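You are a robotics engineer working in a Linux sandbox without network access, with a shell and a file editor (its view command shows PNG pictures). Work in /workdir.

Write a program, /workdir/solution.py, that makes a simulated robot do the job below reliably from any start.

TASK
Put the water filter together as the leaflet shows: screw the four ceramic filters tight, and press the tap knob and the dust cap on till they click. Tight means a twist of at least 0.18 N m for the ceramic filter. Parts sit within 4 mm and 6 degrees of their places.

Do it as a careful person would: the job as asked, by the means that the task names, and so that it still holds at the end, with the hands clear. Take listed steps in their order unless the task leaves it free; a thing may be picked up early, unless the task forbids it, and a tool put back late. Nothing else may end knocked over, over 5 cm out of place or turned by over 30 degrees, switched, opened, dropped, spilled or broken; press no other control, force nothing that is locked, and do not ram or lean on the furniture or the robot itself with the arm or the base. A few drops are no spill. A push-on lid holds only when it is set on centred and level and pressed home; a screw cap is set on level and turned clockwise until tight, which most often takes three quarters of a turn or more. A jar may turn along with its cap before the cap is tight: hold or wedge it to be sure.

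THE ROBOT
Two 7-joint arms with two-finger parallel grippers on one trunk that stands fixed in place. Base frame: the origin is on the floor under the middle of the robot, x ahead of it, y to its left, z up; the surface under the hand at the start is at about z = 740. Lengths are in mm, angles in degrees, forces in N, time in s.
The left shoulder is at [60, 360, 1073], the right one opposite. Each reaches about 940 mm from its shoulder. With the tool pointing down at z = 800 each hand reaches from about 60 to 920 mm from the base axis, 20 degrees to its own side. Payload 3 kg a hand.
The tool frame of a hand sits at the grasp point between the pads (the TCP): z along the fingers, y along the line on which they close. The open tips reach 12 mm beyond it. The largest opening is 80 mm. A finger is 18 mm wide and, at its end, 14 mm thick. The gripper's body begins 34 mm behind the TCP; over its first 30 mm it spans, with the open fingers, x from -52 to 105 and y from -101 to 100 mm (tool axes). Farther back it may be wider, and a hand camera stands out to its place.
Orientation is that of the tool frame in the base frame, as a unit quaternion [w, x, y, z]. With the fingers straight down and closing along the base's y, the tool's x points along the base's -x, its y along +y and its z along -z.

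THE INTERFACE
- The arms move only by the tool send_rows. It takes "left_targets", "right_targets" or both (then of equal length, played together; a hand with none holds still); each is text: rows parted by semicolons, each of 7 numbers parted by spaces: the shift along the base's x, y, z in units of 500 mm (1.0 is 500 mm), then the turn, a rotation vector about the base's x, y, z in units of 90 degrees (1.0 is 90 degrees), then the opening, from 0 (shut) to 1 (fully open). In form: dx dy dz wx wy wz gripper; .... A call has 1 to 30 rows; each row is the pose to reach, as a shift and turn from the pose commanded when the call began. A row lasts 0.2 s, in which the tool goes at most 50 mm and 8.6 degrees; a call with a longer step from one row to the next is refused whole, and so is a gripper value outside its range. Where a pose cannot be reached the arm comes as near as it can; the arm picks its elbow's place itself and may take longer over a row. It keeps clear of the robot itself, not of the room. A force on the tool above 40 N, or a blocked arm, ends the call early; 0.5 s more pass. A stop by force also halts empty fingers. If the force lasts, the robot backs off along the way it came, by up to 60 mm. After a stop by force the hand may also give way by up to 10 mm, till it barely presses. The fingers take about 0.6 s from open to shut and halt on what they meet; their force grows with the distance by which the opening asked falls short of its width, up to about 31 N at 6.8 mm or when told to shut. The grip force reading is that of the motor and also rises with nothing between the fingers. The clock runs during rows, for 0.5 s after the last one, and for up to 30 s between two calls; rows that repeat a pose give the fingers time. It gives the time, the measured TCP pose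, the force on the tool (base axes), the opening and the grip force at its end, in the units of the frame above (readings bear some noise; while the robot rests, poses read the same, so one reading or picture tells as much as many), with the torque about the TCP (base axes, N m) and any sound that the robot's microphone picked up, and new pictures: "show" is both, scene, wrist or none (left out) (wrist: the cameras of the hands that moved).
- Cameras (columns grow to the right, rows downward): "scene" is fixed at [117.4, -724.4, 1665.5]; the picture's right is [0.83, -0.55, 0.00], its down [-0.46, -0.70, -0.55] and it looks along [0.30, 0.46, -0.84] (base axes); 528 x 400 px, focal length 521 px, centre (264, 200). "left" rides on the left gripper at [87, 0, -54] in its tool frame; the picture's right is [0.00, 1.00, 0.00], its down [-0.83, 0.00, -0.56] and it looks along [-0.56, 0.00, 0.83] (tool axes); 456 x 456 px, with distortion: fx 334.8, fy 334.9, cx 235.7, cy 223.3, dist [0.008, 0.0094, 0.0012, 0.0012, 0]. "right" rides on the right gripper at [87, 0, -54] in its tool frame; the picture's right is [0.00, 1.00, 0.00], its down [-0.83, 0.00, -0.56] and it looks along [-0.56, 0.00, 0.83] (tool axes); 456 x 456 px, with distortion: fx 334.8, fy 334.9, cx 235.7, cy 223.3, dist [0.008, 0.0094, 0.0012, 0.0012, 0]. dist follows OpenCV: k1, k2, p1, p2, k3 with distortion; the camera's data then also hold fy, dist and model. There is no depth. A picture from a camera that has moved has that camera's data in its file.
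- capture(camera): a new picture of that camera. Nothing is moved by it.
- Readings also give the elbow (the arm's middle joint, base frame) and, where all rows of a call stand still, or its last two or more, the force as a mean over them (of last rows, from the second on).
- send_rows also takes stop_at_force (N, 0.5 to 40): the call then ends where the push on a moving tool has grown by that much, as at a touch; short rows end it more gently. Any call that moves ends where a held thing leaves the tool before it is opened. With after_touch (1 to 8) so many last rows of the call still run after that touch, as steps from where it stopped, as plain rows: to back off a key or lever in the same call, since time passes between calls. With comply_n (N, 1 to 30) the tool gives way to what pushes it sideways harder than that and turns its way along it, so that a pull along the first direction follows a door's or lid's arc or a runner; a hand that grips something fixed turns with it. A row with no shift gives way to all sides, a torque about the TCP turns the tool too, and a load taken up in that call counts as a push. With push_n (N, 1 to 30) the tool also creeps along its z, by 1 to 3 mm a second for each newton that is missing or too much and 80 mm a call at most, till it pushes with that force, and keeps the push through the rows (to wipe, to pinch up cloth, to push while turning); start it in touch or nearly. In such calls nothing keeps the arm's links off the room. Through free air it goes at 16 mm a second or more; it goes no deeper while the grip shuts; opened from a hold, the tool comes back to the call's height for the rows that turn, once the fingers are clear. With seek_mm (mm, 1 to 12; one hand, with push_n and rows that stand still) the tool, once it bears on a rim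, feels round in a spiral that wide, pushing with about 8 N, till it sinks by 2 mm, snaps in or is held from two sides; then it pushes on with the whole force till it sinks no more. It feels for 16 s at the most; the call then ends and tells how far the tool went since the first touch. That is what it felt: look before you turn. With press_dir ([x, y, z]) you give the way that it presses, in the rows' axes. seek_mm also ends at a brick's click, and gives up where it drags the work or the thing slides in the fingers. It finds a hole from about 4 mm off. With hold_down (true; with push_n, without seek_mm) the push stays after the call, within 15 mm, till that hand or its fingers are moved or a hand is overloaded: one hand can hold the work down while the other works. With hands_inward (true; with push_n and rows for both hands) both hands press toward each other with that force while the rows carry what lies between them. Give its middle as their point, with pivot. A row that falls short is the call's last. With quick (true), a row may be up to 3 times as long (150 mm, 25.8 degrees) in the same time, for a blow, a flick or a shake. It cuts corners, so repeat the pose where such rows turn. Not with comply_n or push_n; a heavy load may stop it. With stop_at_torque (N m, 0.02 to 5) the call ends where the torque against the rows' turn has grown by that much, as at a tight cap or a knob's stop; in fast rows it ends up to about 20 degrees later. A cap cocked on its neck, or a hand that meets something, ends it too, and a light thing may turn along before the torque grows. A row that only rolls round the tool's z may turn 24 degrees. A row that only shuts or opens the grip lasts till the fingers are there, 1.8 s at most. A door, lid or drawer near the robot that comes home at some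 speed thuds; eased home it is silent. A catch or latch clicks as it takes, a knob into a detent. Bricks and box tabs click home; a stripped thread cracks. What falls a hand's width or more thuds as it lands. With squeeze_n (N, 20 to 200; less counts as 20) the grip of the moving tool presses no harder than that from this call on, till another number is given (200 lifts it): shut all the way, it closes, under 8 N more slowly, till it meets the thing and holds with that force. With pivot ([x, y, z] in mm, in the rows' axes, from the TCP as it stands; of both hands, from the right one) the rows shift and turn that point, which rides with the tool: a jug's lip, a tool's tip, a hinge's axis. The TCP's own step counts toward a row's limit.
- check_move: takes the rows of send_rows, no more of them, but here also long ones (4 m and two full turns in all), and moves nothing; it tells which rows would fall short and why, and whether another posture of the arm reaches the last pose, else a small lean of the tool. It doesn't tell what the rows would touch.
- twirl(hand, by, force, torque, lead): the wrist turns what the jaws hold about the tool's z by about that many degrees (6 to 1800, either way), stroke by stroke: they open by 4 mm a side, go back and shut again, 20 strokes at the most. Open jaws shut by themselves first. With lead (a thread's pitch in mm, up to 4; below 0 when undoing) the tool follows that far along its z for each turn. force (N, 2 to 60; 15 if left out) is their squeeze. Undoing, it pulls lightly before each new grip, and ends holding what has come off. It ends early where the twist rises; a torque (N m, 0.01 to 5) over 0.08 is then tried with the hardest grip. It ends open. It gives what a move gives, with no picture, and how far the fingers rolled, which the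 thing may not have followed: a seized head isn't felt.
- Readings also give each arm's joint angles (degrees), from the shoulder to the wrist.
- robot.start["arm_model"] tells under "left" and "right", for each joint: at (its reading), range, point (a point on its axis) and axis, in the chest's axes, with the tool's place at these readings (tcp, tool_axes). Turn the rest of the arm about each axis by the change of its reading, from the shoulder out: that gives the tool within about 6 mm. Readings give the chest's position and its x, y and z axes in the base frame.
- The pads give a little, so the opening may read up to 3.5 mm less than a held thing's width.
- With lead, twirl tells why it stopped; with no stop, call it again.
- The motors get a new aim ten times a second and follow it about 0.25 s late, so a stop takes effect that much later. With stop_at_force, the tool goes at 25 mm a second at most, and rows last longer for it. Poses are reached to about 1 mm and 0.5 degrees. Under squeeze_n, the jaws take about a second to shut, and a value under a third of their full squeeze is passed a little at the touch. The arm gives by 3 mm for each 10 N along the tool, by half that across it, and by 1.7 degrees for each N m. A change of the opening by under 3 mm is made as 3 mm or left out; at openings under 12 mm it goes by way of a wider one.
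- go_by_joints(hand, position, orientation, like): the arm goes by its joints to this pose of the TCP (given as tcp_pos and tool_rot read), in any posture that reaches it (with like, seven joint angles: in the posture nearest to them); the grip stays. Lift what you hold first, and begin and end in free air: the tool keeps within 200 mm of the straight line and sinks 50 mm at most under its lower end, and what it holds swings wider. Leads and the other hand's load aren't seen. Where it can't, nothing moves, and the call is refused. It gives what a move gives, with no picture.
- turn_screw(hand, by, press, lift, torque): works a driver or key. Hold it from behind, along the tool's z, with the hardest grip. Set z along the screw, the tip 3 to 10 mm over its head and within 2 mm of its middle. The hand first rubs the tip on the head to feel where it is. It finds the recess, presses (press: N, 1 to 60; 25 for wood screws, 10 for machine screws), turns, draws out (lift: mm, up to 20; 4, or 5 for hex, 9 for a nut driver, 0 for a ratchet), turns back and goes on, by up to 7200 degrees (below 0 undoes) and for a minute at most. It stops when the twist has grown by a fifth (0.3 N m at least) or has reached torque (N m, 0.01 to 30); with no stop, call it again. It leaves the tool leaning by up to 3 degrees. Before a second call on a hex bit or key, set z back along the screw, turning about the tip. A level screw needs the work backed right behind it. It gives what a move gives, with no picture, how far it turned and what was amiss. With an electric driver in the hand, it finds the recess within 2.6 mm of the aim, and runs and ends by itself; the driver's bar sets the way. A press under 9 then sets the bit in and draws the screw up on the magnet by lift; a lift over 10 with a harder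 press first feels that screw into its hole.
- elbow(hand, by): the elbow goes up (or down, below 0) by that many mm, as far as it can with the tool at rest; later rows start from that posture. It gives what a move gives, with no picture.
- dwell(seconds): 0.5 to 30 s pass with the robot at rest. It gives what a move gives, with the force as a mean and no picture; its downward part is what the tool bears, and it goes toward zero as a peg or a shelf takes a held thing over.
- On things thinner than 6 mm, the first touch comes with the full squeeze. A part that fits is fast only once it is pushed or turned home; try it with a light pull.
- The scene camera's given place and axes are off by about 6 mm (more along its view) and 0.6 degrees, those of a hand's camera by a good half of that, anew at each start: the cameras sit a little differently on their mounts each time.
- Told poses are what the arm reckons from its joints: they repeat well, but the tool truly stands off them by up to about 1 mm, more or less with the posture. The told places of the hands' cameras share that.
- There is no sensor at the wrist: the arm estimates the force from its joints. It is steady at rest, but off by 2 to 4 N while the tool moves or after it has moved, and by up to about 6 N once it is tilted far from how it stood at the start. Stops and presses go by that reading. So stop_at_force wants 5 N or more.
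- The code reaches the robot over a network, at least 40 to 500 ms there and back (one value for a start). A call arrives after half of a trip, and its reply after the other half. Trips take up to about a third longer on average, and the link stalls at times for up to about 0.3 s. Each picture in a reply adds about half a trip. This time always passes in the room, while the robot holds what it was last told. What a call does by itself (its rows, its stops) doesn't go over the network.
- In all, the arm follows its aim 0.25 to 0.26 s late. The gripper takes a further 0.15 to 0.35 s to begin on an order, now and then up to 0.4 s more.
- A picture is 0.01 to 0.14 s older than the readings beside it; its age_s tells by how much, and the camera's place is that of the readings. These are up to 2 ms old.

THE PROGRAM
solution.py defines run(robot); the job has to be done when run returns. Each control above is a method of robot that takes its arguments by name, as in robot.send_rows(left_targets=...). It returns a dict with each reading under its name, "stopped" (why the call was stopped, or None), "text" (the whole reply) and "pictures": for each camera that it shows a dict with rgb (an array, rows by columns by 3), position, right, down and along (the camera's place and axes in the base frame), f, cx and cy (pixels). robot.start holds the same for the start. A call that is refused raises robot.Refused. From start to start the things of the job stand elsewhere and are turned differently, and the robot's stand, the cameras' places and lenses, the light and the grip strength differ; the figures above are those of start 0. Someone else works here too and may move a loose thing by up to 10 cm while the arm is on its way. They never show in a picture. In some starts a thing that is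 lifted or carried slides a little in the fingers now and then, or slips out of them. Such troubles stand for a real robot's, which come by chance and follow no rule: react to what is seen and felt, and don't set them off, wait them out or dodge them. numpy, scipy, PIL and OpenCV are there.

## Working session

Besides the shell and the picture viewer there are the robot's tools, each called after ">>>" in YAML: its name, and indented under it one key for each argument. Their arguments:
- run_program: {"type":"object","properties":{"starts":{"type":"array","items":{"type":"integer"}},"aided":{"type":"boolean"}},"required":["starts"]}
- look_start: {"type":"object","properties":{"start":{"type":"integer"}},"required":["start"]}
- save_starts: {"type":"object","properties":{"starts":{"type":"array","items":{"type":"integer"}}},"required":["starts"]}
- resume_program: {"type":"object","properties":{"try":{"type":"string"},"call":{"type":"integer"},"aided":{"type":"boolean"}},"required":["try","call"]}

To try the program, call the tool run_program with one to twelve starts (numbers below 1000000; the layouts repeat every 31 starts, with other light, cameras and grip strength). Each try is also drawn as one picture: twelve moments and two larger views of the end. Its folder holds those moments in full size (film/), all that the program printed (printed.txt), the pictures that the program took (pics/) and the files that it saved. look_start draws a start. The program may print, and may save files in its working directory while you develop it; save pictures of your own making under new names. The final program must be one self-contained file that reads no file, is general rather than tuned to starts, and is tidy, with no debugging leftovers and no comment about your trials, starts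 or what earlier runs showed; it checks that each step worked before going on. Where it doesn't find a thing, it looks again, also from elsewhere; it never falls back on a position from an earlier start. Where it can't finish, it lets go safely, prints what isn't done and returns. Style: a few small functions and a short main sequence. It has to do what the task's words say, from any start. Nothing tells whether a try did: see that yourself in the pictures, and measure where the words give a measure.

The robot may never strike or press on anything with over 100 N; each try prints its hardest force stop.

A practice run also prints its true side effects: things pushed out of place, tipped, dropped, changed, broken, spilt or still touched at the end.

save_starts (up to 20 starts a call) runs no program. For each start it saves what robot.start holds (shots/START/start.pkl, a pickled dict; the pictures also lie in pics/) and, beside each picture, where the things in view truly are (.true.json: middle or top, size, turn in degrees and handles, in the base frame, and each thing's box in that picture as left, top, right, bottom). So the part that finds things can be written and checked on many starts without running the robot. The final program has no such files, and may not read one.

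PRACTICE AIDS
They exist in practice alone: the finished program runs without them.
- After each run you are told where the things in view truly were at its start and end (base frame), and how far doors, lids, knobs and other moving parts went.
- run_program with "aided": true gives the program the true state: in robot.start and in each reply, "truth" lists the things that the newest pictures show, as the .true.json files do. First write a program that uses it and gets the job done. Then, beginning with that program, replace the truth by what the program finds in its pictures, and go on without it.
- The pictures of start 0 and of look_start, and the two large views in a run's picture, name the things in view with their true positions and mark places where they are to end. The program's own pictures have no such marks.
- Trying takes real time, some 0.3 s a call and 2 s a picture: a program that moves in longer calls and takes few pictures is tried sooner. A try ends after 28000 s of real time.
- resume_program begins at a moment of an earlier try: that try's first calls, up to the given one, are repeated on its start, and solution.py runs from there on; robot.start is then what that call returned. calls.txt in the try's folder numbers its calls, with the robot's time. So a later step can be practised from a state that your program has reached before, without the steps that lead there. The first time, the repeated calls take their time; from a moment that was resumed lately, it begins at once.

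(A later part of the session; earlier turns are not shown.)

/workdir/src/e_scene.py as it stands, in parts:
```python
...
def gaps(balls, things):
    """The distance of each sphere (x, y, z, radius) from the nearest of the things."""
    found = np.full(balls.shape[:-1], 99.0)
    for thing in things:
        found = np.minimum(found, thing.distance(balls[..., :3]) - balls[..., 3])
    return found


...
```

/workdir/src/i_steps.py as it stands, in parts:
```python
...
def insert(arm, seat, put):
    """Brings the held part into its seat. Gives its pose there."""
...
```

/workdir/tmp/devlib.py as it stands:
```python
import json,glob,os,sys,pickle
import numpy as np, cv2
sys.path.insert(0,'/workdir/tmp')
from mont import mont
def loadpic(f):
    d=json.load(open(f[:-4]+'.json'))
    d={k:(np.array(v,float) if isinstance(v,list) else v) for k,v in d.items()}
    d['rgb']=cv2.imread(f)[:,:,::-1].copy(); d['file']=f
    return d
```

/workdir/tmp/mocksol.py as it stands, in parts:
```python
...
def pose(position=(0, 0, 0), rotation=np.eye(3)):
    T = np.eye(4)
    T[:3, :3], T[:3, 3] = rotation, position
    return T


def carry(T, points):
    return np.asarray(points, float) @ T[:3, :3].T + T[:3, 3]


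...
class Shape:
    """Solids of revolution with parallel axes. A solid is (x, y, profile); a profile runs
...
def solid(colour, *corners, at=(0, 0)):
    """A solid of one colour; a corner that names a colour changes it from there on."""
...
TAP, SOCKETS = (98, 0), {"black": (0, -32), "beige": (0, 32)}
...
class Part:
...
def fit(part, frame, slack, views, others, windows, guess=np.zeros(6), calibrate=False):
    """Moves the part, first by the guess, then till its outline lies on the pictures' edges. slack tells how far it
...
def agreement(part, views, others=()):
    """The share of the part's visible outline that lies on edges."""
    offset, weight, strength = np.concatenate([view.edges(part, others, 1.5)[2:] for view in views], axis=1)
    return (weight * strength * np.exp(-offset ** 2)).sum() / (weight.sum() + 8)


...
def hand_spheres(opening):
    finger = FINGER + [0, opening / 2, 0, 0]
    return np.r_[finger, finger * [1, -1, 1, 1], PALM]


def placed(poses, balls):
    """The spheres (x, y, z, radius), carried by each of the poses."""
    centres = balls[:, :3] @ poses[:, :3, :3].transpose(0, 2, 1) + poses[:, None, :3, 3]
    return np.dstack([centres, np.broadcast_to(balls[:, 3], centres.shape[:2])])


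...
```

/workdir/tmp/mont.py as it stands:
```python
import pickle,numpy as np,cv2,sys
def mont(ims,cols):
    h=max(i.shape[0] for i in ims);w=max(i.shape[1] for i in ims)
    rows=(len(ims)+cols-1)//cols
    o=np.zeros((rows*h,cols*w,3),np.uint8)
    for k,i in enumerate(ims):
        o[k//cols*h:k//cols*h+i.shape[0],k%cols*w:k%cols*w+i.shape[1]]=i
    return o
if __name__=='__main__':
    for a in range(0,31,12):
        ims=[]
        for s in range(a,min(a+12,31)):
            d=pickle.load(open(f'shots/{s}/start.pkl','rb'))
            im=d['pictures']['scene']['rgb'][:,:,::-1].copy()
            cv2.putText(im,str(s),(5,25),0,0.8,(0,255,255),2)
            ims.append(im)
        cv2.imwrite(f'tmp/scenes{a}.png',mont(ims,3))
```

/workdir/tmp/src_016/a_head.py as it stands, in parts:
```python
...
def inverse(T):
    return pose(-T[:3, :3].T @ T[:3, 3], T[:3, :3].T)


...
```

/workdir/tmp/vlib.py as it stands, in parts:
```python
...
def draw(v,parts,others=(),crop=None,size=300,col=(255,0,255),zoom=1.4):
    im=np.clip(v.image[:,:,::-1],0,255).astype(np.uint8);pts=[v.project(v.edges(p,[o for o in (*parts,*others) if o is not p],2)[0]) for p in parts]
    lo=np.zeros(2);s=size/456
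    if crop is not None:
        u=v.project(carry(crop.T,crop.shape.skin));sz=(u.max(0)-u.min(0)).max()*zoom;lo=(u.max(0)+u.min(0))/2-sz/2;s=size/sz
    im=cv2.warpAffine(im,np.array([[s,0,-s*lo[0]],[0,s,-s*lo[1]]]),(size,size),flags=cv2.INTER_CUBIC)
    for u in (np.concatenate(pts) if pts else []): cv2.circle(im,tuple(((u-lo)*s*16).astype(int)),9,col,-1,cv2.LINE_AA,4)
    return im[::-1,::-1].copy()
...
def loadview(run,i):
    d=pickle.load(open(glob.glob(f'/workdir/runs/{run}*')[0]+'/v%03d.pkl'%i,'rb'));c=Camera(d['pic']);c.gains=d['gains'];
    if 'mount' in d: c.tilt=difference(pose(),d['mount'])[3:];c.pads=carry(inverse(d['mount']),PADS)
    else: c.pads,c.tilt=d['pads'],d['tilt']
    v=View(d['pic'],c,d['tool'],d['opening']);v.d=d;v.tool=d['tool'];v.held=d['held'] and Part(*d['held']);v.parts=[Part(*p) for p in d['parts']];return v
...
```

>>> run_program:
  starts: [138,139,140,141,144,146]
  aided: true

```text
start 138: the program ran to its end; ended at 1463 s after 576 calls; force stops 0; side effects: wf filter was dropped, not set down; wf carbon was dropped, not set down; wf mineral was dropped, not set down; wf plate was dropped, not set down; picture: runs/032_start138/film.png
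truly, at the start (base frame, mm): steel filter tank middle [472.0, 70.0, 819.0], turned -90.0 degrees; black cartridge middle [257.0, -333.0, 789.0], turned -74.0 degrees; beige cartridge middle [327.0, 49.0, 789.0], turned 120.0 degrees; blue filter plate middle [609.0, 261.0, 769.0], turned -81.0 degrees; red rubber washer middle [409.0, -78.0, 753.0], turned 101.0 degrees; red rubber washer middle [319.0, -413.0, 744.0], turned -172.0 degrees; red rubber washer middle [555.0, -103.0, 753.0], turned -35.0 degrees; red rubber washer middle [268.0, -255.0, 753.0], turned -28.0 degrees; clear upper tank middle [534.0, 550.0, 796.0], turned 28.0 degrees; blue filter lid middle [342.0, 360.0, 762.0], turned -90.0 degrees; white filler cup middle [463.0, 208.0, 762.0], turned 58.0 degrees; yellow felt plug middle [475.0, 323.0, 766.0], turned -10.0 degrees; red tap knob middle [535.0, -40.0, 762.0], turned -121.0 degrees; ceramic filter middle [391.0, 183.0, 767.0], turned 93.0 degrees; ceramic filter middle [463.0, -343.0, 767.0], turned -5.0 degrees; ceramic filter middle [527.0, -359.0, 767.0], turned -151.0 degrees
truly, at the end (base frame, mm): steel filter tank middle [472.0, 70.0, 819.0], turned -90.0 degrees; black cartridge middle [259.0, -315.0, 789.0], turned -74.0 degrees; beige cartridge middle [316.0, 64.0, 789.0], turned 120.0 degrees; blue filter plate middle [629.0, 269.0, 768.0], turned -81.0 degrees; red rubber washer middle [408.0, -78.0, 753.0], turned 99.0 degrees; red rubber washer middle [319.0, -413.0, 744.0], turned -172.0 degrees; red rubber washer middle [555.0, -102.0, 753.0], turned -34.0 degrees; red rubber washer middle [268.0, -255.0, 753.0], turned -28.0 degrees; clear upper tank middle [534.0, 550.0, 796.0], turned 28.0 degrees; blue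 filter lid middle [342.0, 364.0, 762.0], turned -90.0 degrees; white filler cup middle [578.0, -107.0, 768.0], turned 126.0 degrees; yellow felt plug middle [493.0, 350.0, 766.0], turned -37.0 degrees; red tap knob middle [555.0, -39.0, 762.0], turned -31.0 degrees; ceramic filter middle [391.0, 184.0, 768.0], turned 93.0 degrees; ceramic filter middle [509.0, -285.0, 768.0], turned -95.0 degrees; ceramic filter middle [529.0, -358.0, 768.0], turned -151.0 degrees

start 139: the program ran to its end; ended at 1182 s after 531 calls; force stops 0; side effects: wf mineral was dropped, not set down; wf plate was dropped, not set down; wf lid was dropped, not set down; picture: runs/032_start139/film.png
truly, at the start (base frame, mm): steel filter tank middle [522.0, 70.0, 819.0], turned -90.0 degrees; black cartridge middle [500.0, -112.0, 789.0], turned 57.0 degrees; beige cartridge middle [537.0, -450.0, 780.0], turned 176.0 degrees; blue filter plate middle [568.0, 260.0, 769.0], turned -90.0 degrees; red rubber washer middle [296.0, 88.0, 751.0], turned 123.0 degrees; red rubber washer middle [646.0, -253.0, 753.0], turned 8.0 degrees; red rubber washer middle [430.0, -457.0, 744.0], turned 172.0 degrees; red rubber washer middle [354.0, -159.0, 753.0], turned 148.0 degrees; clear upper tank middle [621.0, 458.0, 798.0], turned -134.0 degrees; blue filter lid middle [392.0, 360.0, 762.0], turned -90.0 degrees; white filler cup middle [333.0, -25.0, 762.0], turned -108.0 degrees; red tap knob middle [578.0, -282.0, 762.0], turned 69.0 degrees; ceramic filter middle [423.0, -44.0, 768.0], turned -108.0 degrees; ceramic filter middle [530.0, -411.0, 759.0], turned 89.0 degrees; ceramic filter middle [589.0, -343.0, 768.0], turned -17.0 degrees; ceramic filter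 middle [332.0, -340.0, 768.0], turned 80.0 degrees
truly, at the end (base frame, mm): steel filter tank middle [522.0, 70.0, 819.0], turned -90.0 degrees; black cartridge middle [502.0, -113.0, 789.0], turned 57.0 degrees; beige cartridge middle [565.0, -455.0, 780.0], turned 176.0 degrees; blue filter plate middle [535.0, 264.0, 769.0], turned -90.0 degrees; red rubber washer middle [296.0, 88.0, 751.0], turned 123.0 degrees; red rubber washer middle [585.0, -132.0, 753.0], turned 7.0 degrees; red rubber washer middle [430.0, -457.0, 744.0], turned 172.0 degrees; red rubber washer middle [354.0, -159.0, 753.0], turned 148.0 degrees; clear upper tank middle [621.0, 458.0, 798.0], turned -134.0 degrees; blue filter lid middle [394.0, 357.0, 762.0], turned -90.0 degrees; white filler cup middle [679.0, -201.0, 766.0], turned -149.0 degrees; yellow felt plug middle [358.0, 179.0, 766.0], turned -8.0 degrees; red tap knob middle [536.0, -203.0, 761.0], turned -141.0 degrees; ceramic filter middle [423.0, -44.0, 768.0], turned -108.0 degrees; ceramic filter middle [530.0, -412.0, 759.0], turned 90.0 degrees; ceramic filter middle [588.0, -343.0, 767.0], turned -17.0 degrees

start 140: the program ran to its end; ended at 1100 s after 515 calls; force stops 0; side effects: wf carbon was dropped, not set down; wf plate was dropped, not set down; wf filter was dropped, not set down; wf mineral was dropped, not set down; picture: runs/032_start140/film.png
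truly, at the start (base frame, mm): steel filter tank middle [522.0, 20.0, 819.0], turned -90.0 degrees; black cartridge middle [317.0, 42.0, 789.0], turned -55.0 degrees; beige cartridge middle [305.0, -195.0, 789.0], turned 161.0 degrees; blue filter plate middle [583.0, 192.0, 769.0], turned 2.0 degrees; red rubber washer middle [532.0, -161.0, 753.0], turned 86.0 degrees; red rubber washer middle [315.0, -365.0, 753.0], turned 162.0 degrees; red rubber washer middle [325.0, -65.0, 753.0], turned -16.0 degrees; red rubber washer middle [423.0, -178.0, 753.0], turned 123.0 degrees; clear upper tank middle [505.0, 492.0, 797.0], turned -177.0 degrees; blue filter lid middle [392.0, 310.0, 762.0], turned -90.0 degrees; white filler cup middle [411.0, 184.0, 762.0], turned -157.0 degrees; red tap knob middle [355.0, -476.0, 753.0], turned 109.0 degrees; ceramic filter middle [388.0, -298.0, 768.0], turned -5.0 degrees; ceramic filter middle [538.0, -250.0, 768.0], turned -13.0 degrees; ceramic filter middle [489.0, -493.0, 759.0], turned -146.0 degrees; ceramic filter middle [469.0, -255.0, 768.0], turned 116.0 degrees
truly, at the end (base frame, mm): steel filter tank middle [522.0, 20.0, 819.0], turned -90.0 degrees; black cartridge middle [330.0, 40.0, 789.0], turned -54.0 degrees; beige cartridge middle [539.0, -26.0, 843.0], turned -139.0 degrees; blue filter plate middle [602.0, 162.0, 769.0], turned -1.0 degrees; red rubber washer middle [530.0, -160.0, 753.0], turned 86.0 degrees; red rubber washer middle [315.0, -365.0, 753.0], turned 162.0 degrees; red rubber washer middle [325.0, -65.0, 753.0], turned -16.0 degrees; red rubber washer middle [423.0, -178.0, 753.0], turned 123.0 degrees; blue filter lid middle [390.0, 311.0, 762.0], turned -90.0 degrees; white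 filler cup middle [561.0, 331.0, 762.0], turned -157.0 degrees; red tap knob middle [357.0, -523.0, 757.0], turned -72.0 degrees; ceramic filter middle [388.0, -298.0, 768.0], turned -5.0 degrees; ceramic filter middle [538.0, -250.0, 768.0], turned -13.0 degrees; ceramic filter middle [403.0, -527.0, 759.0], turned -149.0 degrees; ceramic filter middle [469.0, -255.0, 768.0], turned 116.0 degrees; black dust cap middle [596.0, -370.0, 759.0], turned 165.0 degrees

start 141: the program ran to its end; ended at 1397 s after 631 calls; force stops 0; side effects: none; picture: runs/032_start141/film.png
truly, at the start (base frame, mm): steel filter tank middle [572.0, 20.0, 819.0], turned -90.0 degrees; black cartridge middle [389.0, -154.0, 789.0], turned -165.0 degrees; beige cartridge middle [483.0, -239.0, 789.0], turned 99.0 degrees; blue filter plate middle [661.0, 210.0, 769.0], turned 9.0 degrees; red rubber washer middle [523.0, -100.0, 753.0], turned -66.0 degrees; red rubber washer middle [343.0, -252.0, 750.0], turned -32.0 degrees; red rubber washer middle [593.0, -162.0, 753.0], turned 129.0 degrees; red rubber washer middle [451.0, -506.0, 744.0], turned 77.0 degrees; clear upper tank middle [618.0, 504.0, 796.0], turned 172.0 degrees; blue filter lid middle [419.0, 389.0, 762.0], turned -11.0 degrees; white filler cup middle [411.0, 90.0, 762.0], turned 146.0 degrees; yellow felt plug middle [364.0, 167.0, 766.0], turned -93.0 degrees; red tap knob middle [557.0, -468.0, 753.0], turned 126.0 degrees; ceramic filter middle [369.0, -58.0, 767.0], turned -145.0 degrees; ceramic filter middle [653.0, -91.0, 767.0], turned -85.0 degrees; ceramic filter middle [387.0, -315.0, 767.0], turned 72.0 degrees
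truly, at the end (base frame, mm): steel filter tank middle [578.0, 17.0, 819.0], turned -87.0 degrees; black cartridge middle [388.0, -155.0, 789.0], turned -165.0 degrees; beige cartridge middle [606.0, -116.0, 769.0], turned 58.0 degrees; blue filter plate middle [690.0, 228.0, 769.0], turned 9.0 degrees; red rubber washer middle [523.0, -100.0, 753.0], turned -66.0 degrees; red rubber washer middle [343.0, -252.0, 750.0], turned -32.0 degrees; red rubber washer middle [593.0, -162.0, 753.0], turned 129.0 degrees; red rubber washer middle [449.0, -506.0, 744.0], turned 76.0 degrees; clear upper tank middle [599.0, 426.0, 798.0], turned 158.0 degrees; blue filter lid middle [419.0, 390.0, 762.0], turned -12.0 degrees; white filler cup middle [559.0, 8.0, 822.0], turned 80.0 degrees; yellow felt plug middle [445.0, 24.0, 766.0], turned -113.0 degrees; red tap knob middle [479.0, 95.0, 766.0], turned 151.0 degrees; ceramic filter middle [370.0, -57.0, 767.0], turned -145.0 degrees; ceramic filter middle [654.0, -86.0, 767.0], turned -89.0 degrees; ceramic filter middle [389.0, -313.0, 768.0], turned 72.0 degrees

start 144: the program ran to its end; ended at 1427 s after 628 calls; force stops 0; side effects: none; picture: runs/032_start144/film.png
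truly, at the start (base frame, mm): steel filter tank middle [523.0, -30.0, 819.0], turned -90.0 degrees; black cartridge middle [341.0, -193.0, 789.0], turned -23.0 degrees; beige cartridge middle [366.0, -36.0, 789.0], turned 149.0 degrees; blue filter plate middle [636.0, 146.0, 769.0], turned -179.0 degrees; red rubber washer middle [370.0, -126.0, 753.0], turned -54.0 degrees; red rubber washer middle [508.0, -351.0, 753.0], turned -22.0 degrees; red rubber washer middle [326.0, -486.0, 753.0], turned -46.0 degrees; red rubber washer middle [302.0, -379.0, 753.0], turned 90.0 degrees; clear upper tank middle [617.0, 409.0, 796.0], turned -51.0 degrees; blue filter lid middle [370.0, 204.0, 762.0], turned -89.0 degrees; white filler cup middle [355.0, 44.0, 762.0], turned -56.0 degrees; yellow felt plug middle [425.0, 379.0, 766.0], turned -52.0 degrees; red tap knob middle [454.0, -245.0, 762.0], turned 11.0 degrees; ceramic filter middle [593.0, -175.0, 767.0], turned 98.0 degrees; ceramic filter middle [459.0, -437.0, 767.0], turned -156.0 degrees; ceramic filter middle [388.0, -303.0, 767.0], turned -74.0 degrees
truly, at the end (base frame, mm): steel filter tank middle [523.0, -30.0, 819.0], turned -90.0 degrees; black cartridge middle [446.0, -125.0, 789.0], turned 9.0 degrees; beige cartridge middle [368.0, -38.0, 789.0], turned 149.0 degrees; blue filter plate middle [644.0, 90.0, 769.0], turned 170.0 degrees; red rubber washer middle [370.0, -126.0, 753.0], turned -54.0 degrees; red rubber washer middle [495.0, -350.0, 753.0], turned -24.0 degrees; red rubber washer middle [326.0, -486.0, 753.0], turned -46.0 degrees; red rubber washer middle [302.0, -379.0, 753.0], turned 90.0 degrees; clear upper tank middle [617.0, 409.0, 796.0], turned -51.0 degrees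; blue filter lid middle [368.0, 204.0, 762.0], turned -89.0 degrees; white filler cup middle [525.0, 257.0, 762.0], turned 33.0 degrees; yellow felt plug middle [357.0, 343.0, 766.0], turned -45.0 degrees; red tap knob middle [462.0, -204.0, 762.0], turned 130.0 degrees; ceramic filter middle [592.0, -174.0, 768.0], turned 98.0 degrees; ceramic filter middle [461.0, -437.0, 768.0], turned -156.0 degrees; ceramic filter middle [388.0, -301.0, 768.0], turned -74.0 degrees

start 146: the program ran to its end; ended at 1175 s after 516 calls; force stops 0; side effects: none; picture: runs/032_start146/film.png
truly, at the start (base frame, mm): steel filter tank middle [523.0, -30.0, 819.0], turned -90.0 degrees; black cartridge middle [475.0, -238.0, 789.0], turned -93.0 degrees; beige cartridge middle [359.0, -43.0, 789.0], turned 123.0 degrees; blue filter plate middle [635.0, 152.0, 769.0], turned 79.0 degrees; red rubber washer middle [537.0, -467.0, 753.0], turned 156.0 degrees; red rubber washer middle [541.0, -520.0, 744.0], turned -86.0 degrees; red rubber washer middle [382.0, -468.0, 753.0], turned 0.0 degrees; red rubber washer middle [584.0, -139.0, 753.0], turned -137.0 degrees; clear upper tank middle [660.0, 363.0, 797.0], turned 148.0 degrees; blue filter lid middle [392.0, 260.0, 762.0], turned -90.0 degrees; white filler cup middle [421.0, 123.0, 762.0], turned -3.0 degrees; yellow felt plug middle [519.0, 509.0, 757.0], turned 33.0 degrees; red tap knob middle [510.0, -180.0, 762.0], turned -9.0 degrees; ceramic filter middle [687.0, -100.0, 760.0], turned -78.0 degrees; ceramic filter middle [321.0, -108.0, 767.0], turned 116.0 degrees; ceramic filter middle [477.0, -610.0, 759.0], turned -83.0 degrees
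truly, at the end (base frame, mm): steel filter tank middle [522.0, -30.0, 819.0], turned -90.0 degrees; black cartridge middle [490.0, -229.0, 789.0], turned -91.0 degrees; beige cartridge middle [585.0, -23.0, 819.0], turned -178.0 degrees; blue filter plate middle [639.0, 156.0, 769.0], turned 79.0 degrees; red rubber washer middle [539.0, -467.0, 753.0], turned 155.0 degrees; red rubber washer middle [555.0, -520.0, 744.0], turned -87.0 degrees; red rubber washer middle [382.0, -468.0, 753.0], turned 0.0 degrees; red rubber washer middle [584.0, -139.0, 753.0], turned -137.0 degrees; clear upper tank middle [654.0, 366.0, 797.0], turned 151.0 degrees; blue filter lid middle [395.0, 262.0, 762.0], turned -90.0 degrees; white filler cup middle [580.0, -289.0, 762.0], turned -71.0 degrees; yellow felt plug middle [518.0, 512.0, 757.0], turned 35.0 degrees; red tap knob middle [510.0, -180.0, 762.0], turned -9.0 degrees; ceramic filter middle [687.0, -100.0, 760.0], turned -77.0 degrees; ceramic filter middle [321.0, -108.0, 767.0], turned 116.0 degrees; ceramic filter middle [477.0, -612.0, 759.0], turned -84.0 degrees
```

```bash
cd /workdir; for d in runs/032*; do echo $d; grep DROP $d/log.txt | sed -E 's/^((v[0-9]+)*)(v[0-9]+)? *[0-9]+ DROP/\2/; s/, /,/g' | cut -c1-150; done
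```

```text
runs/032_start138
 knob 1 [535.0,-41.0,853.0] 90 truth [([536,-45,762],90)] est [([535,-46,762],90)]
 cup 0 [462.0,208.0,791.0] 0 truth [([464,210,762],0)] est [([464,210,763],0)]
 cap 2 [320.0,-162.0,805.0] 0 truth [] est [([329,-160,759],0)]
 plate 1 [608.0,262.0,939.0] 0 truth [([629,269,768],6)] est [([629,269,767],6)]
 knob 1 [536.0,-47.0,922.0] 90 truth [([555,-39,762],90)] est [([555,-41,762],90)]
 cup 1 [463.0,211.0,914.0] 0 truth [([485,184,762],0)] est [([485,185,763],0)]
 cap 0 [328.0,-159.0,790.0] 0 truth [] est [([329,-160,759],0)]
 black 1 [257.0,-332.0,945.0] 2 truth [([259,-315,789],0)] est [([259,-316,789],0)]
 lid 2 [343.0,366.0,807.0] 0 truth [([342,364,762],0)] est [([342,365,763],0)]
 knob no plan
 cup 1 [486.0,183.0,837.0] 0 truth [([485,182,762],0)] est [([485,183,763],0)]
 cap 1 [328.0,-157.0,865.0] 1 truth [] est [([325,-161,759],0)]
 filter 2 [537.0,-304.0,931.0] 72 truth [] est [] 4
 clear no plan
 cup 2 [556.0,-82.0,1079.0] 39 truth [([575,-105,769],26)] est [([579,-106,768],6)]
 cap 1 [325.0,-158.0,847.0] 1 truth [] est [([325,-161,759],0)]
 beige 1 [327.0,49.0,964.0] 2 truth [([316,64,789],0)] est [([316,65,789],0)]
 plate 0 [628.0,270.0,780.0] 6 truth [([629,269,768],6)] est [([629,269,767],6)]
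 plug 2 [493.0,350.0,864.0] 1 truth [([493,350,766],0)] est [([493,351,767],0)]
 washer 1 [408.0,-79.0,832.0] 0 truth [] est [] 4
 cup 0 [575.0,-105.0,794.0] 26 truth [([578,-107,768],20)] est [([579,-108,767],20)]
 cap 2 [364.0,-121.0,929.0] 0 truth [] est [([379,-111,759],0)]
runs/032_start139
 knob 1 [577.0,-283.0,923.0] 90 truth [([588,-274,762],90)] est [([588,-274,762],88)]
 cup 2 [483.0,-63.0,927.0] 1 truth [([679,-201,766],90)] est [([538,37,815],10)]
 cap 2 [485.0,-257.0,806.0] 0 truth [] est [([488,-256,759],0)]
 plate 2 [538.0,259.0,1009.0] 0 truth [([553,268,769],0)] est [([554,269,770],0)]
 knob 1 [586.0,-274.0,906.0] 90 truth [([591,-261,762],90)] est [([590,-261,762],90)]
 cap 1 [487.0,-257.0,886.0] 0 truth [] est [([486,-257,759],0)]
 black 0 [500.0,-113.0,828.0] 0 truth [([502,-113,789],0)] est [([502,-113,789],0)]
 lid 1 [393.0,360.0,888.0] 0 truth [([394,357,762],0)] est [([395,357,763],0)]
 knob 1 [590.0,-263.0,920.0] 90 truth [([588,-286,762],90)] est [([587,-285,762],90)]
 cap 2 [478.0,-254.0,805.0] 0 truth [] est [([479,-255,759],0)]
 filter 0 [330.0,-340.0,798.0] 90 truth [] est [] 4
 clear no plan
 knob 2 [562.0,-190.0,910.0] 90 truth [([545,-197,762],90)] est [([545,-197,762],90)]
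 cap 1 [478.0,-256.0,871.0] 0 truth [] est [([479,-254,759],0)]
 beige 1 [536.0,-450.0,964.0] 2 truth [([565,-455,780],0)] est [([564,-455,780],0)]
 plate 1 [553.0,269.0,914.0] 0 truth [([535,264,769],0)] est [([536,264,770],0)]
 plug 2 [380.0,169.0,926.0] 0 truth [([358,179,766],0)] est [([360,180,767],0)]
 washer 2 [580.0,-124.0,913.0] 0 truth [] est [] 4
 knob 2 [482.0,-138.0,988.0] 76 truth [([536,-203,761],71)] est [([536,-202,761],70)]
 cap 2 [471.0,-270.0,806.0] 0 truth [] est [([470,-268,759],0)]
runs/032_start140
 knob 1 [354.0,-476.0,897.0] 90 truth [([368,-516,757],180)] est [([525,-154,766],0)]
 cup 0 [410.0,184.0,802.0] 0 truth [([411,185,762],0)] est [([411,184,763],0)]
 cap 2 [600.0,-370.0,919.0] 0 truth [] est [([597,-364,759],0)]
 plate 2 [593.0,125.0,985.0] 0 truth [([603,163,769],0)] est [([602,162,769],0)]
 cup 2 [564.0,330.0,885.0] 0 truth [([563,332,762],0)] est [([563,331,763],0)]
 cap 2 [597.0,-366.0,804.0] 0 truth [] est [([597,-367,759],0)]
 black 2 [336.0,33.0,952.0] 1 truth [([330,40,789],0)] est [([330,39,789],0)]
 lid 0 [390.0,309.0,783.0] 0 truth [([390,311,762],0)] est [([390,310,762],0)]
 cup 1 [562.0,332.0,900.0] 0 truth [([561,330,762],0)] est [([561,329,763],0)]
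 cap 1 [596.0,-367.0,880.0] 0 truth [] est [([597,-369,759],0)]
 filter 1 [488.0,-492.0,912.0] 90 truth [] est [] 4
 clear no plan
 cup 0 [561.0,330.0,785.0] 0 truth [([561,330,762],0)] est [([561,329,763],0)]
 cap 2 [598.0,-369.0,806.0] 0 truth [] est [([597,-370,759],0)]
 beige 2 [540.0,-12.0,975.0] 0 truth [([539,-26,843],29)] est [([533,-19,838],0)]
 plate 0 [602.0,163.0,809.0] 0 truth [([602,162,769],0)] est [([602,162,769],0)]
 plug 0 [332.0,507.0,788.0] 0 truth [([335,511,757],0)] est [([335,510,758],0)]
 washer 0 [531.0,-161.0,763.0] 0 truth [] est [] 4
 cup 0 [560.0,330.0,796.0] 0 truth [([561,331,762],0)] est [([561,331,763],0)]
 cap 0 [597.0,-369.0,793.0] 0 truth [] est [([596,-370,759],0)]
runs/032_start141
 knob 2 [471.0,56.0,985.0] 0 truth [([480,53,766],0)] est [([480,55,766],0)]
 cup 2 [480.0,210.0,922.0] 0 truth [([492,208,762],0)] est [([491,209,763],0)]
 cap 2 [632.0,-425.0,917.0] 8 truth [] est [([649,-426,759],0)]
 plate 2 [701.0,211.0,1015.0] 0 truth [([692,227,769],0)] est [([691,228,769],0)]
 knob TROUBLE the hand did not get to the knob
 cup 0 [492.0,207.0,781.0] 0 truth [([491,209,762],0)] est [([491,210,763],0)]
 cap 1 [649.0,-427.0,940.0] 1 truth [] est [([648,-418,757],0)]
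 black 0 [389.0,-155.0,799.0] 0 truth [([388,-155,789],0)] est [([388,-155,789],0)]
 lid 0 [419.0,389.0,790.0] 0 truth [([419,390,762],0)] est [([418,391,763],0)]
 knob TROUBLE the hand did not get to the knob
 cup 1 [491.0,208.0,950.0] 0 truth [([491,188,762],0)] est [([491,189,763],0)]
 cap 0 [648.0,-419.0,794.0] 0 truth [] est [([648,-416,759],0)]
 filter 1 [388.0,-314.0,853.0] 90 truth [] est [([609,-237,768],90)] 4
 clear 2 [612.0,429.0,955.0] 3 truth [([599,426,798],0)] est [([599,427,798],0)]
 knob TROUBLE the hand did not get to the knob
 cup 2 [555.0,17.0,979.0] 1 truth [([559,8,822],59)] est [([593,-14,811],0)]
 cap 2 [544.0,-370.0,846.0] 0 truth [] est [([542,-368,759],0)]
 beige 2 [563.0,-121.0,971.0] 1 truth [([606,-116,769],90)] est [([606,-116,770],89)]
 plate 0 [691.0,228.0,809.0] 0 truth [([690,228,769],0)] est [([690,229,769],0)]
 plug 2 [446.0,39.0,928.0] 0 truth [([445,24,766],0)] est [([444,24,767],0)]
 washer 0 [450.0,-507.0,759.0] 0 truth [] est [] 4
 knob 2 [481.0,94.0,839.0] 1 truth [([479,95,766],0)] est [([479,96,766],0)]
 cap 1 [541.0,-369.0,902.0] 1 truth [] est [([542,-342,759],0)]
runs/032_start144
 knob 2 [453.0,-245.0,916.0] 90 truth [([464,-255,762],90)] est [([466,-254,762],90)]
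 cup 2 [523.0,270.0,886.0] 0 truth [([524,269,762],0)] est [([523,268,763],0)]
 cap 1 [537.0,-539.0,941.0] 0 truth [] est [([529,-530,750],0)]
 plate 2 [623.0,62.0,984.0] 0 truth [([654,82,769],0)] est [([654,81,769],0)]
 knob 1 [465.0,-255.0,848.0] 90 truth [([464,-256,762],90)] est [([465,-255,762],90)]
 cup 1 [523.0,268.0,918.0] 0 truth [([538,266,762],0)] est [([537,265,763],0)]
 cap 0 [529.0,-530.0,763.0] 0 truth [] est [([514,-528,750],0)]
 black 2 [445.0,-119.0,1018.0] 2 truth [([446,-125,789],0)] est [([447,-124,789],0)]
 lid 0 [370.0,207.0,787.0] 0 truth [([368,204,762],0)] est [([368,203,762],0)]
 knob 2 [419.0,-186.0,966.0] 75 truth [([458,-211,761],71)] est [([458,-209,761],71)]
 cup 1 [538.0,265.0,883.0] 0 truth [([539,264,762],0)] est [([539,264,763],0)]
 cap 2 [542.0,-481.0,908.0] 0 truth [] est [([558,-487,759],0)]
 filter 0 [532.0,-403.0,784.0] 90 truth [] est [([534,-404,768],90)] 4
 clear no plan
 knob 0 [458.0,-211.0,781.0] 70 truth [([458,-210,761],71)] est [([458,-208,761],70)]
 cup 1 [539.0,263.0,933.0] 0 truth [([523,256,762],0)] est [([523,255,763],0)]
 cap 0 [557.0,-487.0,780.0] 0 truth [] est [([558,-487,759],0)]
 beige 0 [366.0,-35.0,824.0] 0 truth [([368,-38,789],0)] est [([368,-36,789],0)]
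 plate 1 [654.0,82.0,961.0] 1 truth [([644,90,769],0)] est [([643,90,769],0)]
 plug TROUBLE the plug is not where it was
 washer 1 [508.0,-350.0,920.0] 0 truth [] est [] 4
 knob 1 [457.0,-209.0,872.0] 70 truth [([462,-204,762],90)] est [([462,-203,762],90)]
 cup 1 [524.0,257.0,838.0] 0 truth [([525,257,762],0)] est [([525,257,763],0)]
 cap 2 [580.0,-425.0,915.0] 0 truth [] est [([585,-417,759],0)]
runs/032_start146
 knob no plan
 cup TROUBLE the cup is not where it was
 cap 0 [319.0,-484.0,796.0] 0 truth [] est [([316,-491,757],16)]
 plate 1 [635.0,153.0,863.0] 0 truth [([638,154,769],0)] est [([639,155,770],0)]
 cup 0 [476.0,130.0,781.0] 0 truth [([477,131,762],0)] est [([478,133,763],0)]
 cap 2 [438.0,-474.0,927.0] 5 truth [] est [([435,-453,759],0)]
 black 2 [488.0,-216.0,1031.0] 0 truth [([490,-229,789],0)] est [([490,-229,789],0)]
 lid 0 [392.0,260.0,805.0] 0 truth [([395,262,762],0)] est [([396,263,763],0)]
 cup 2 [594.0,-252.0,949.0] 0 truth [([576,-247,762],0)] est [([576,-247,763],0)]
 cap 2 [531.0,-426.0,925.0] 3 truth [] est [([541,-430,763],10)]
 filter 0 [477.0,-611.0,776.0] 90 truth [] est [([334,-243,768],90)] 4
 clear 1 [661.0,363.0,873.0] 6 truth [([654,366,797],6)] est [([654,367,796],6)]
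 cup 2 [579.0,-289.0,811.0] 0 truth [([581,-289,762],0)] est [([581,-289,763],0)]
 cap 2 [540.0,-432.0,916.0] 10 truth [] est [([521,-439,763],10)]
 beige 2 [480.0,-45.0,990.0] 2 truth [([585,-23,819],90)] est [([588,-22,817],89)]
 plate 0 [638.0,155.0,789.0] 0 truth [([639,156,769],0)] est [([639,157,770],0)]
 plug 1 [520.0,510.0,835.0] 0 truth [([518,512,757],0)] est [([519,513,758],0)]
 washer 1 [540.0,-520.0,854.0] 1 truth [] est [] 4
 cup 0 [581.0,-290.0,776.0] 0 truth [([580,-289,762],0)] est [([580,-290,763],0)]
 cap 1 [521.0,-439.0,858.0] 10 truth [] est [([521,-441,763],9)]
```

```bash
cd /workdir; grep -n -B7 'DROP knob TROUBLE' runs/032_start141/log.txt | cut -c1-300; grep -n -B4 'TROUBLE' runs/032_start14[46]/log.txt | cut -c1-200
```

```text
37-v40v41v42v43 138 base tank 0.69 [ 0.2  0.9  0.3 -0.   0.  -0. ]
38- 143 DROP plate 2 [701.0, 211.0, 1015.0] 0 truth [([692, 227, 769], 0)] est [([691, 228, 769], 0)]
39- 143 == ('knob', 0) wall 468 call 157
40- 146 plan knob [480.  54. 766.] 7.99 6.24 left 56.0 [ 59.  25.   2. 133. -78.  63. -23.]
41-v44 146 look knob 0.76 0.76 [-1.   0.  -0.5  0.   3.8 -0. ]
42-v45 147 look knob 0.74 0.66 [ 0.2  0.1 -0.5 -0.  -0.  -0. ]
43- 147   call 165 send_rows {'stop_at_force': 10} | stopped in row 4 (left hand): the force on the tool changed by as much as was asked; the comman [] [-1.5, 0.3, 0.9] [457.5  40.3 794.2]
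44: 147 DROP knob TROUBLE the hand did not get to the knob
--
73-v70v71v72v73 206 base tank 0.68 [ 0.1  1.4  0.4 -0.   0.  -0.1]
74- 210 DROP lid 0 [419.0, 389.0, 790.0] 0 truth [([419, 390, 762], 0)] est [([418, 391, 763], 0)]
75- 210 == ('knob', 0) wall 693 call 276
76- 212 plan knob [480.  55. 766.] 7.61 5.96 left 56.0 [ 57.  20.   1. 139. -87.  55. -26.]
77-v74 213 look knob 0.75 0.75 [ 0.9 -0.2 -0.1 -0.   0.  -0. ]
78-v75 213 look knob 0.69 0.63 [-0.1 -0.1 -0.2  0.  -0.  -0. ]
79- 213   call 284 send_rows {'stop_at_force': 10} | stopped in row 7 (left hand): the force on the tool changed by as much as was asked; the comman [] [-2.4, 1.7, 2.3] [461.9  46.5 789.7]
80: 213 DROP knob TROUBLE the hand did not get to the knob
--
110-v100v101v102v103 280 base tank 0.68 [ 0.1  1.2  0.4 -0.   0.  -0. ]
111- 284 DROP clear 2 [612.0, 429.0, 955.0] 3 truth [([599, 426, 798], 0)] est [([599, 427, 798], 0)]
112- 284 == ('knob', 0) wall 951 call 402
113- 285 plan knob [480.  55. 766.] 7.44 5.55 left 56.0 [ 57.  22.   2. 136. -82.  57. -27.]
114-v104 286 look knob 0.78 0.78 [ 1.  -0.1 -0.  -0.   0.  -0. ]
115-v105 286 look knob 0.72 0.64 [-0.1 -0.1 -0.   0.  -0.  -0. ]
116- 286   call 410 send_rows {'stop_at_force': 10} | stopped in row 5 (left hand): the force on the tool changed by as much as was asked; the comman [] [-4.0, 0.2, 4.3] [461.   45.1 790.4]
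117: 286 DROP knob TROUBLE the hand did not get to the knob
runs/032_start144/log.txt-147- 341 == ('plug', 0) wall 1164 call 506
runs/032_start144/log.txt-148- 343 plan plug [424. 379. 767.] 13.73 2.77 left 12.0 [  5.  -0.  -8. 151.   3.  41.   6.]
runs/032_start144/log.txt-149-v128 343 look plug 0.83 0.83 [ 0.5 -0.3 -0.  -0.  -0.  -0. ]
runs/032_start144/log.txt-150-v129 344 look plug 0.36 0.0 [ 0.  0. -0.  0.  0. -0.]
runs/032_start144/log.txt:151: 344 DROP plug TROUBLE the plug is not where it was
--
runs/032_start146/log.txt-9-  85 == ('cup', 0) wall 257 call 52
runs/032_start146/log.txt-10-  87 plan cup [422. 124. 763.] 10.9 1.21 right 0.0 [ 38.  27.  16. 115. -11.  39.  -3.]
runs/032_start146/log.txt-11-v20  89 look cup 0.83 0.83 [-0.8 -1.  -0.3  0.  -0.  -0. ]
runs/032_start146/log.txt-12-v21  90 look cup 0.36 0.04 [-0.  -0.   0.1  0.   0.  -0. ]
runs/032_start146/log.txt:13:  90 DROP cup TROUBLE the cup is not where it was
```

```bash
cd /workdir; export OMP_NUM_THREADS=1 OPENBLAS_NUM_THREADS=1; python tmp/mv.py 400 3 032_start141:44,45,46,47,48,49; cat tmp/mv.py; cat tmp/vlib.py | head -40
```

```text
import sys;sys.path.insert(0,'/workdir/tmp')
from vlib import *
# mv.py size cols run:i,j run:k ...
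size,cols=int(sys.argv[1]),int(sys.argv[2]);ims=[]
for a in sys.argv[3:]:
    r,idx=a.split(':')
    for i in map(int,idx.split(',')):
        v=loadview(r,abs(i));ps=([v.held] if v.held else [])+[p for p in v.parts if np.linalg.norm(p.middle-v.eye)<400]
        im=draw(v,ps if i>=0 else [],size=size);cv2.putText(im,r[-2:]+':'+str(i),(size//2-30,16),0,.6,(0,255,255),2);ims.append(im)
ims+=[0*ims[0]]*(-len(ims)%cols)
cv2.imwrite('/workdir/tmp/a.png',np.vstack([np.hstack(ims[i:i+cols]) for i in range(0,len(ims),cols)]))
import sys;sys.path.insert(0,'/workdir/tmp')
from devlib import *
for _f in sorted(glob.glob('/workdir/src/[a-z]_*.py')): exec(compile(open(_f).read(),_f,'exec'))
NAMES={'steel filter tank':'tank','black cartridge':'black','beige cartridge':'beige','blue filter plate':'plate','red rubber washer':'washer','white filler cup':'cup','yellow felt plug':'plug','red tap knob':'knob','ceramic filter':'filter','black dust cap':'cap','clear upper tank':'clear','blue filter lid':'lid'}
NOM=pose([87,0,-53],np.array([[0,1,0],[-.827,0,-.562],[-.562,0,.827]]).T)
def truthpart(t):
    k=NAMES[t['name']];R=turn(Z,t['yaw'])@turn(X,t['tilt'] if t['tilt']>60 else 0);c=np.array(t['centre'])
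    if k=='tank': R=turn(Z,t['yaw']-90);c=c-17.5*R@X
    p=Part(k,pose(c-R@Z*SHAPES[k].height/2,R));p.tilt=t['tilt'];return p
def truthparts(T):
    P=[]
    for t in [t for t in T[::-1] if t["name"] in NAMES]:
        p=truthpart(t)
        if not any(q.kind==p.kind and np.linalg.norm(q.middle-p.middle)<10 for q in P): P.append(p)
    return P
def loadsurvey(f):
    S=pickle.load(open(f,'rb'));cams={h:Camera(dict(rgb=cv2.imread(f[:-10]+f'pics/000_{h}.png')[:,:,::-1])) for h in('left','right')};V=[]
    for i,s in enumerate(S['shots']):
        v=View(s['pic'],cams[s['side']],s['tool'] if 'tool' in s else camera_pose(s['pic'])@inverse(NOM),s.get('opening',80));v.side=s['side'];v.tag=s.get('tag','survey' if i<12 else 'tank');V.append(v)
    return V,truthparts(S['truth']),cams
SURVEYS=sorted(glob.glob('/workdir/runs/*/survey.pkl'))
def draw(v,parts,others=(),crop=None,size=300,col=(255,0,255),zoom=1.4):
    im=np.clip(v.image[:,:,::-1],0,255).astype(np.uint8);pts=[v.project(v.edges(p,[o for o in (*parts,*others) if o is not p],2)[0]) for p in parts]
    lo=np.zeros(2);s=size/456
    if crop is not None:
        u=v.project(carry(crop.T,crop.shape.skin));sz=(u.max(0)-u.min(0)).max()*zoom;lo=(u.max(0)+u.min(0))/2-sz/2;s=size/sz
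    im=cv2.warpAffine(im,np.array([[s,0,-s*lo[0]],[0,s,-s*lo[1]]]),(size,size),flags=cv2.INTER_CUBIC)
    for u in (np.concatenate(pts) if pts else []): cv2.circle(im,tuple(((u-lo)*s*16).astype(int)),9,col,-1,cv2.LINE_AA,4)
    return im[::-1,::-1].copy()
from mont import mont
def loadview(run,i):
    d=pickle.load(open(glob.glob(f'/workdir/runs/{run}*')[0]+'/v%03d.pkl'%i,'rb'));c=Camera(d['pic']);c.gains=d['gains'];
    if 'mount' in d: c.tilt=difference(pose(),d['mount'])[3:];c.pads=carry(inverse(d['mount']),PADS)
    else: c.pads,c.tilt=d['pads'],d['tilt']
    v=View(d['pic'],c,d['tool'],d['opening']);v.d=d;v.tool=d['tool'];v.held=d['held'] and Part(*d['held']);v.parts=[Part(*p) for p in d['parts']];return v
def showviews(run,idx,size=380,cols=4,overlay=True,out='/workdir/tmp/a.png'):
    ims=[]
    for i in idx:
        v=loadview(run,i);ps=([v.held] if v.held else [])+[p for p in v.parts if np.linalg.norm(p.middle-v.eye)<320]
        im=draw(v,ps if overlay else [],size=size);cv2.putText(im,str(i),(size//2-15,16),0,.6,(0,255,255),2);ims.append(im)
```

View /workdir/tmp/a.png

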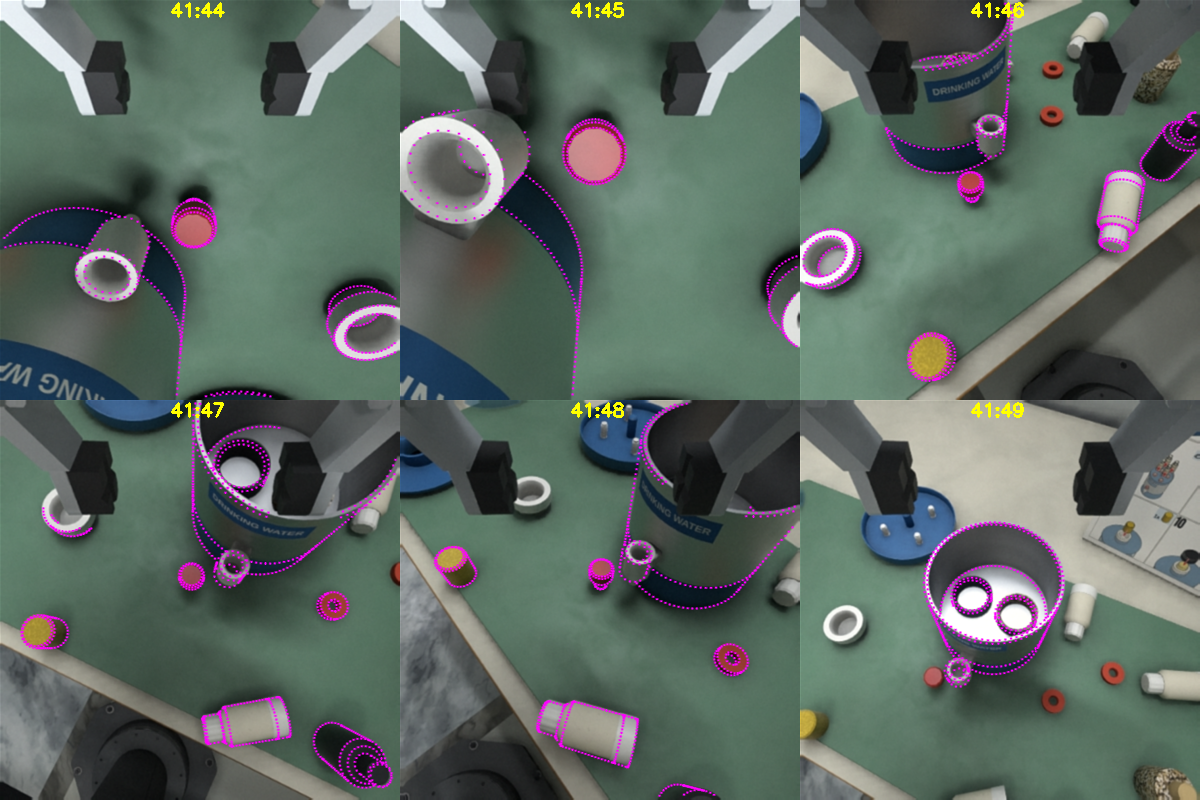

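```bash
cd /workdir; export OMP_NUM_THREADS=1 OPENBLAS_NUM_THREADS=1; cat > tmp/t32.py <<'E'
import sys;sys.path.insert(0,'/workdir/tmp')
from vlib import *
ims=[]
for r,i in [('032_start141',44),('032_start141',46),('032_start141',48),('031_start137',181),('031_start137',182),('031_start137',183),('031_start135',215),('031_start130',178)]:
    v=loadview(r,i);tank=v.parts[0]
    sp=Part('tank',tank.T,Shape(solid("pale",(0,36),(9,36),(9,56),(13,56),(13,84),(0,84),at=TAP)))
    ims.append(draw(v,[sp],crop=sp,size=330,zoom=2))
cv2.imwrite('tmp/a.png',np.vstack([np.hstack(ims[:4]),np.hstack(ims[4:])]))
E
python tmp/t32.py
```

```text
(no output)
```

View /workdir/tmp/a.png

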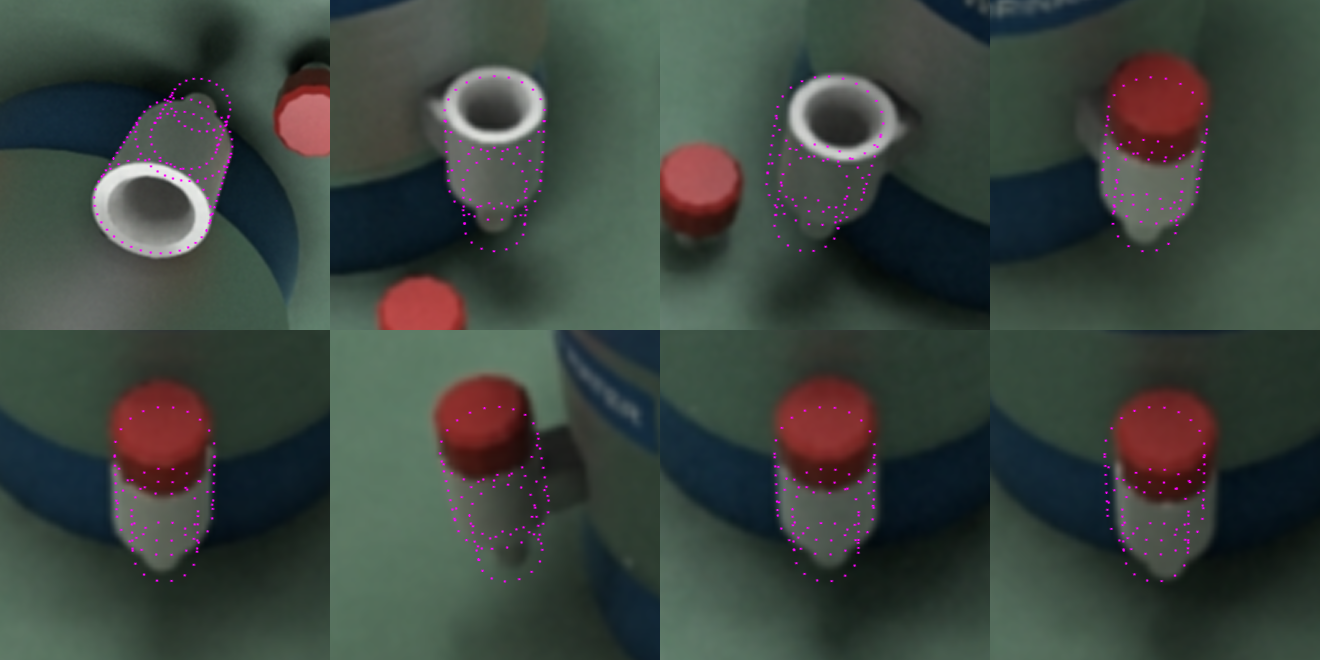

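```bash
cd /workdir; export OMP_NUM_THREADS=1 OPENBLAS_NUM_THREADS=1; cat > tmp/t32.py <<'E'
import sys;sys.path.insert(0,'/workdir/tmp')
from vlib import *
V=[loadview(r,i) for r,i in [('032_start141',44),('032_start141',46),('032_start141',48),('031_start137',181),('031_start137',182),('031_start137',183),('031_start135',215),('031_start130',178),('031_start130',177),('031_start135',214)]]
for hb in (48,50,52,54,56,58):
  row=[]
  for hs in (30,33,36,39,42):
    sh=Shape(solid("pale",(0,hs),(4.5,hs),(4.5,hb),(13,hb),(13,84),(9.5,84),(8,60),(0,60),at=TAP));s=0
    for v in V:
        p=Part('tank',v.parts[0].T,sh);fit(p,pose(p.T[:3,3]),[1.5,1.5,.1,.01,.01,.01],[v],[],(3,2,1.5));s+=agreement(p,[v])
    row.append(s/len(V))
  print(hb,np.round(row,3))
v=V[1];d=v.d
for T in [pose([457.5,40.3,794.2],V[0].tool[:3,:3])]:
    b=placed(T[None],hand_spheres(V[0].opening))[0];tank=V[0].parts[0];g=gaps(b,[tank]);print(g.min(),b[g.argmin()],carry(inverse(tank.T),b[g.argmin(),:3]),V[0].opening)
    sh=Part('tank',tank.T,Shape(solid("pale",(0,36),(4.5,36),(4.5,52),(13,52),(13,84),(0,84),at=TAP)));print(gaps(b,[sh]).min())
E
python tmp/t32.py
```

```text
48 [0.317 0.329 0.32  0.308 0.308]
50 [0.319 0.323 0.319 0.308 0.301]
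52 [0.324 0.332 0.321 0.314 0.314]
54 [0.33  0.337 0.323 0.313 0.312]
56 [0.319 0.324 0.319 0.307 0.309]
58 [0.29  0.297 0.301 0.289 0.282]Traceback (most recent call last):
  File "/workdir/tmp/t32.py", line 14, in <module>
    b=placed(T[None],hand_spheres(V[0].opening))[0];tank=V[0].parts[0];g=gaps(b,[tank]);print(g.min(),b[g.argmin()],carry(inverse(tank.T),b[g.argmin(),:3]),V[0].opening)
                                  ^^^^^^^^^^^^
AttributeError: 'View' object has no attribute 'opening'
```

```bash
cd /workdir; export OMP_NUM_THREADS=1 OPENBLAS_NUM_THREADS=1; cat > tmp/t32.py <<'E'
import sys;sys.path.insert(0,'/workdir/tmp')
from vlib import *
v=loadview('032_start141',45);op=v.d['opening']
for T in [pose([457.5,40.3,794.2],v.tool[:3,:3]),pose([461.9,46.5,789.7],v.tool[:3,:3])]:
    b=placed(T[None],hand_spheres(op))[0];tank=v.parts[0];g=gaps(b,[tank]);print(g.min(),hand_spheres(op)[g.argmin()],carry(inverse(tank.T),b[g.argmin(),:3]),op)
    sh=Part('tank',tank.T,Shape(solid("pale",(0,33),(4.5,33),(4.5,54),(13,54),(13,84),(0,84),at=TAP)));g=gaps(b,[sh]);print(g.min(),hand_spheres(op)[g.argmin()])
    for p in v.parts[1:]:
        g=gaps(b,[p]);
        if g.min()<30: print(p.kind,g.min(),hand_spheres(op)[g.argmin()])
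print(v.tool.round(2))
E
python tmp/t32.py
```

```text
4.0710678118654755 [ 6.  30.8  3.   3. ] [111.55374086   4.67688395  48.91691771] 47.6
2.0 [ 6.  30.8  9.   3. ]
filter 29.496913462633174 [-41.   7. -73.  11.]
knob 17.615528128088304 [  0.  -26.8   9.    3. ]
2.8309518948453007 [ 6.  34.8 -8.   3. ] [113.14162126   6.41456255  50.5905134 ] 47.6
-4.0 [ 6.  34.8  9.   3. ]
knob 12.524174696260024 [ 0.  26.8  9.   3. ]
[[ 4.8000e-01  4.9000e-01  7.2000e-01  4.5367e+02]
 [ 2.8000e-01 -8.7000e-01  4.1000e-01  3.9420e+01]
 [ 8.3000e-01  1.0000e-02 -5.6000e-01  7.9726e+02]
 [ 0.0000e+00  0.0000e+00  0.0000e+00  1.0000e+00]]
```

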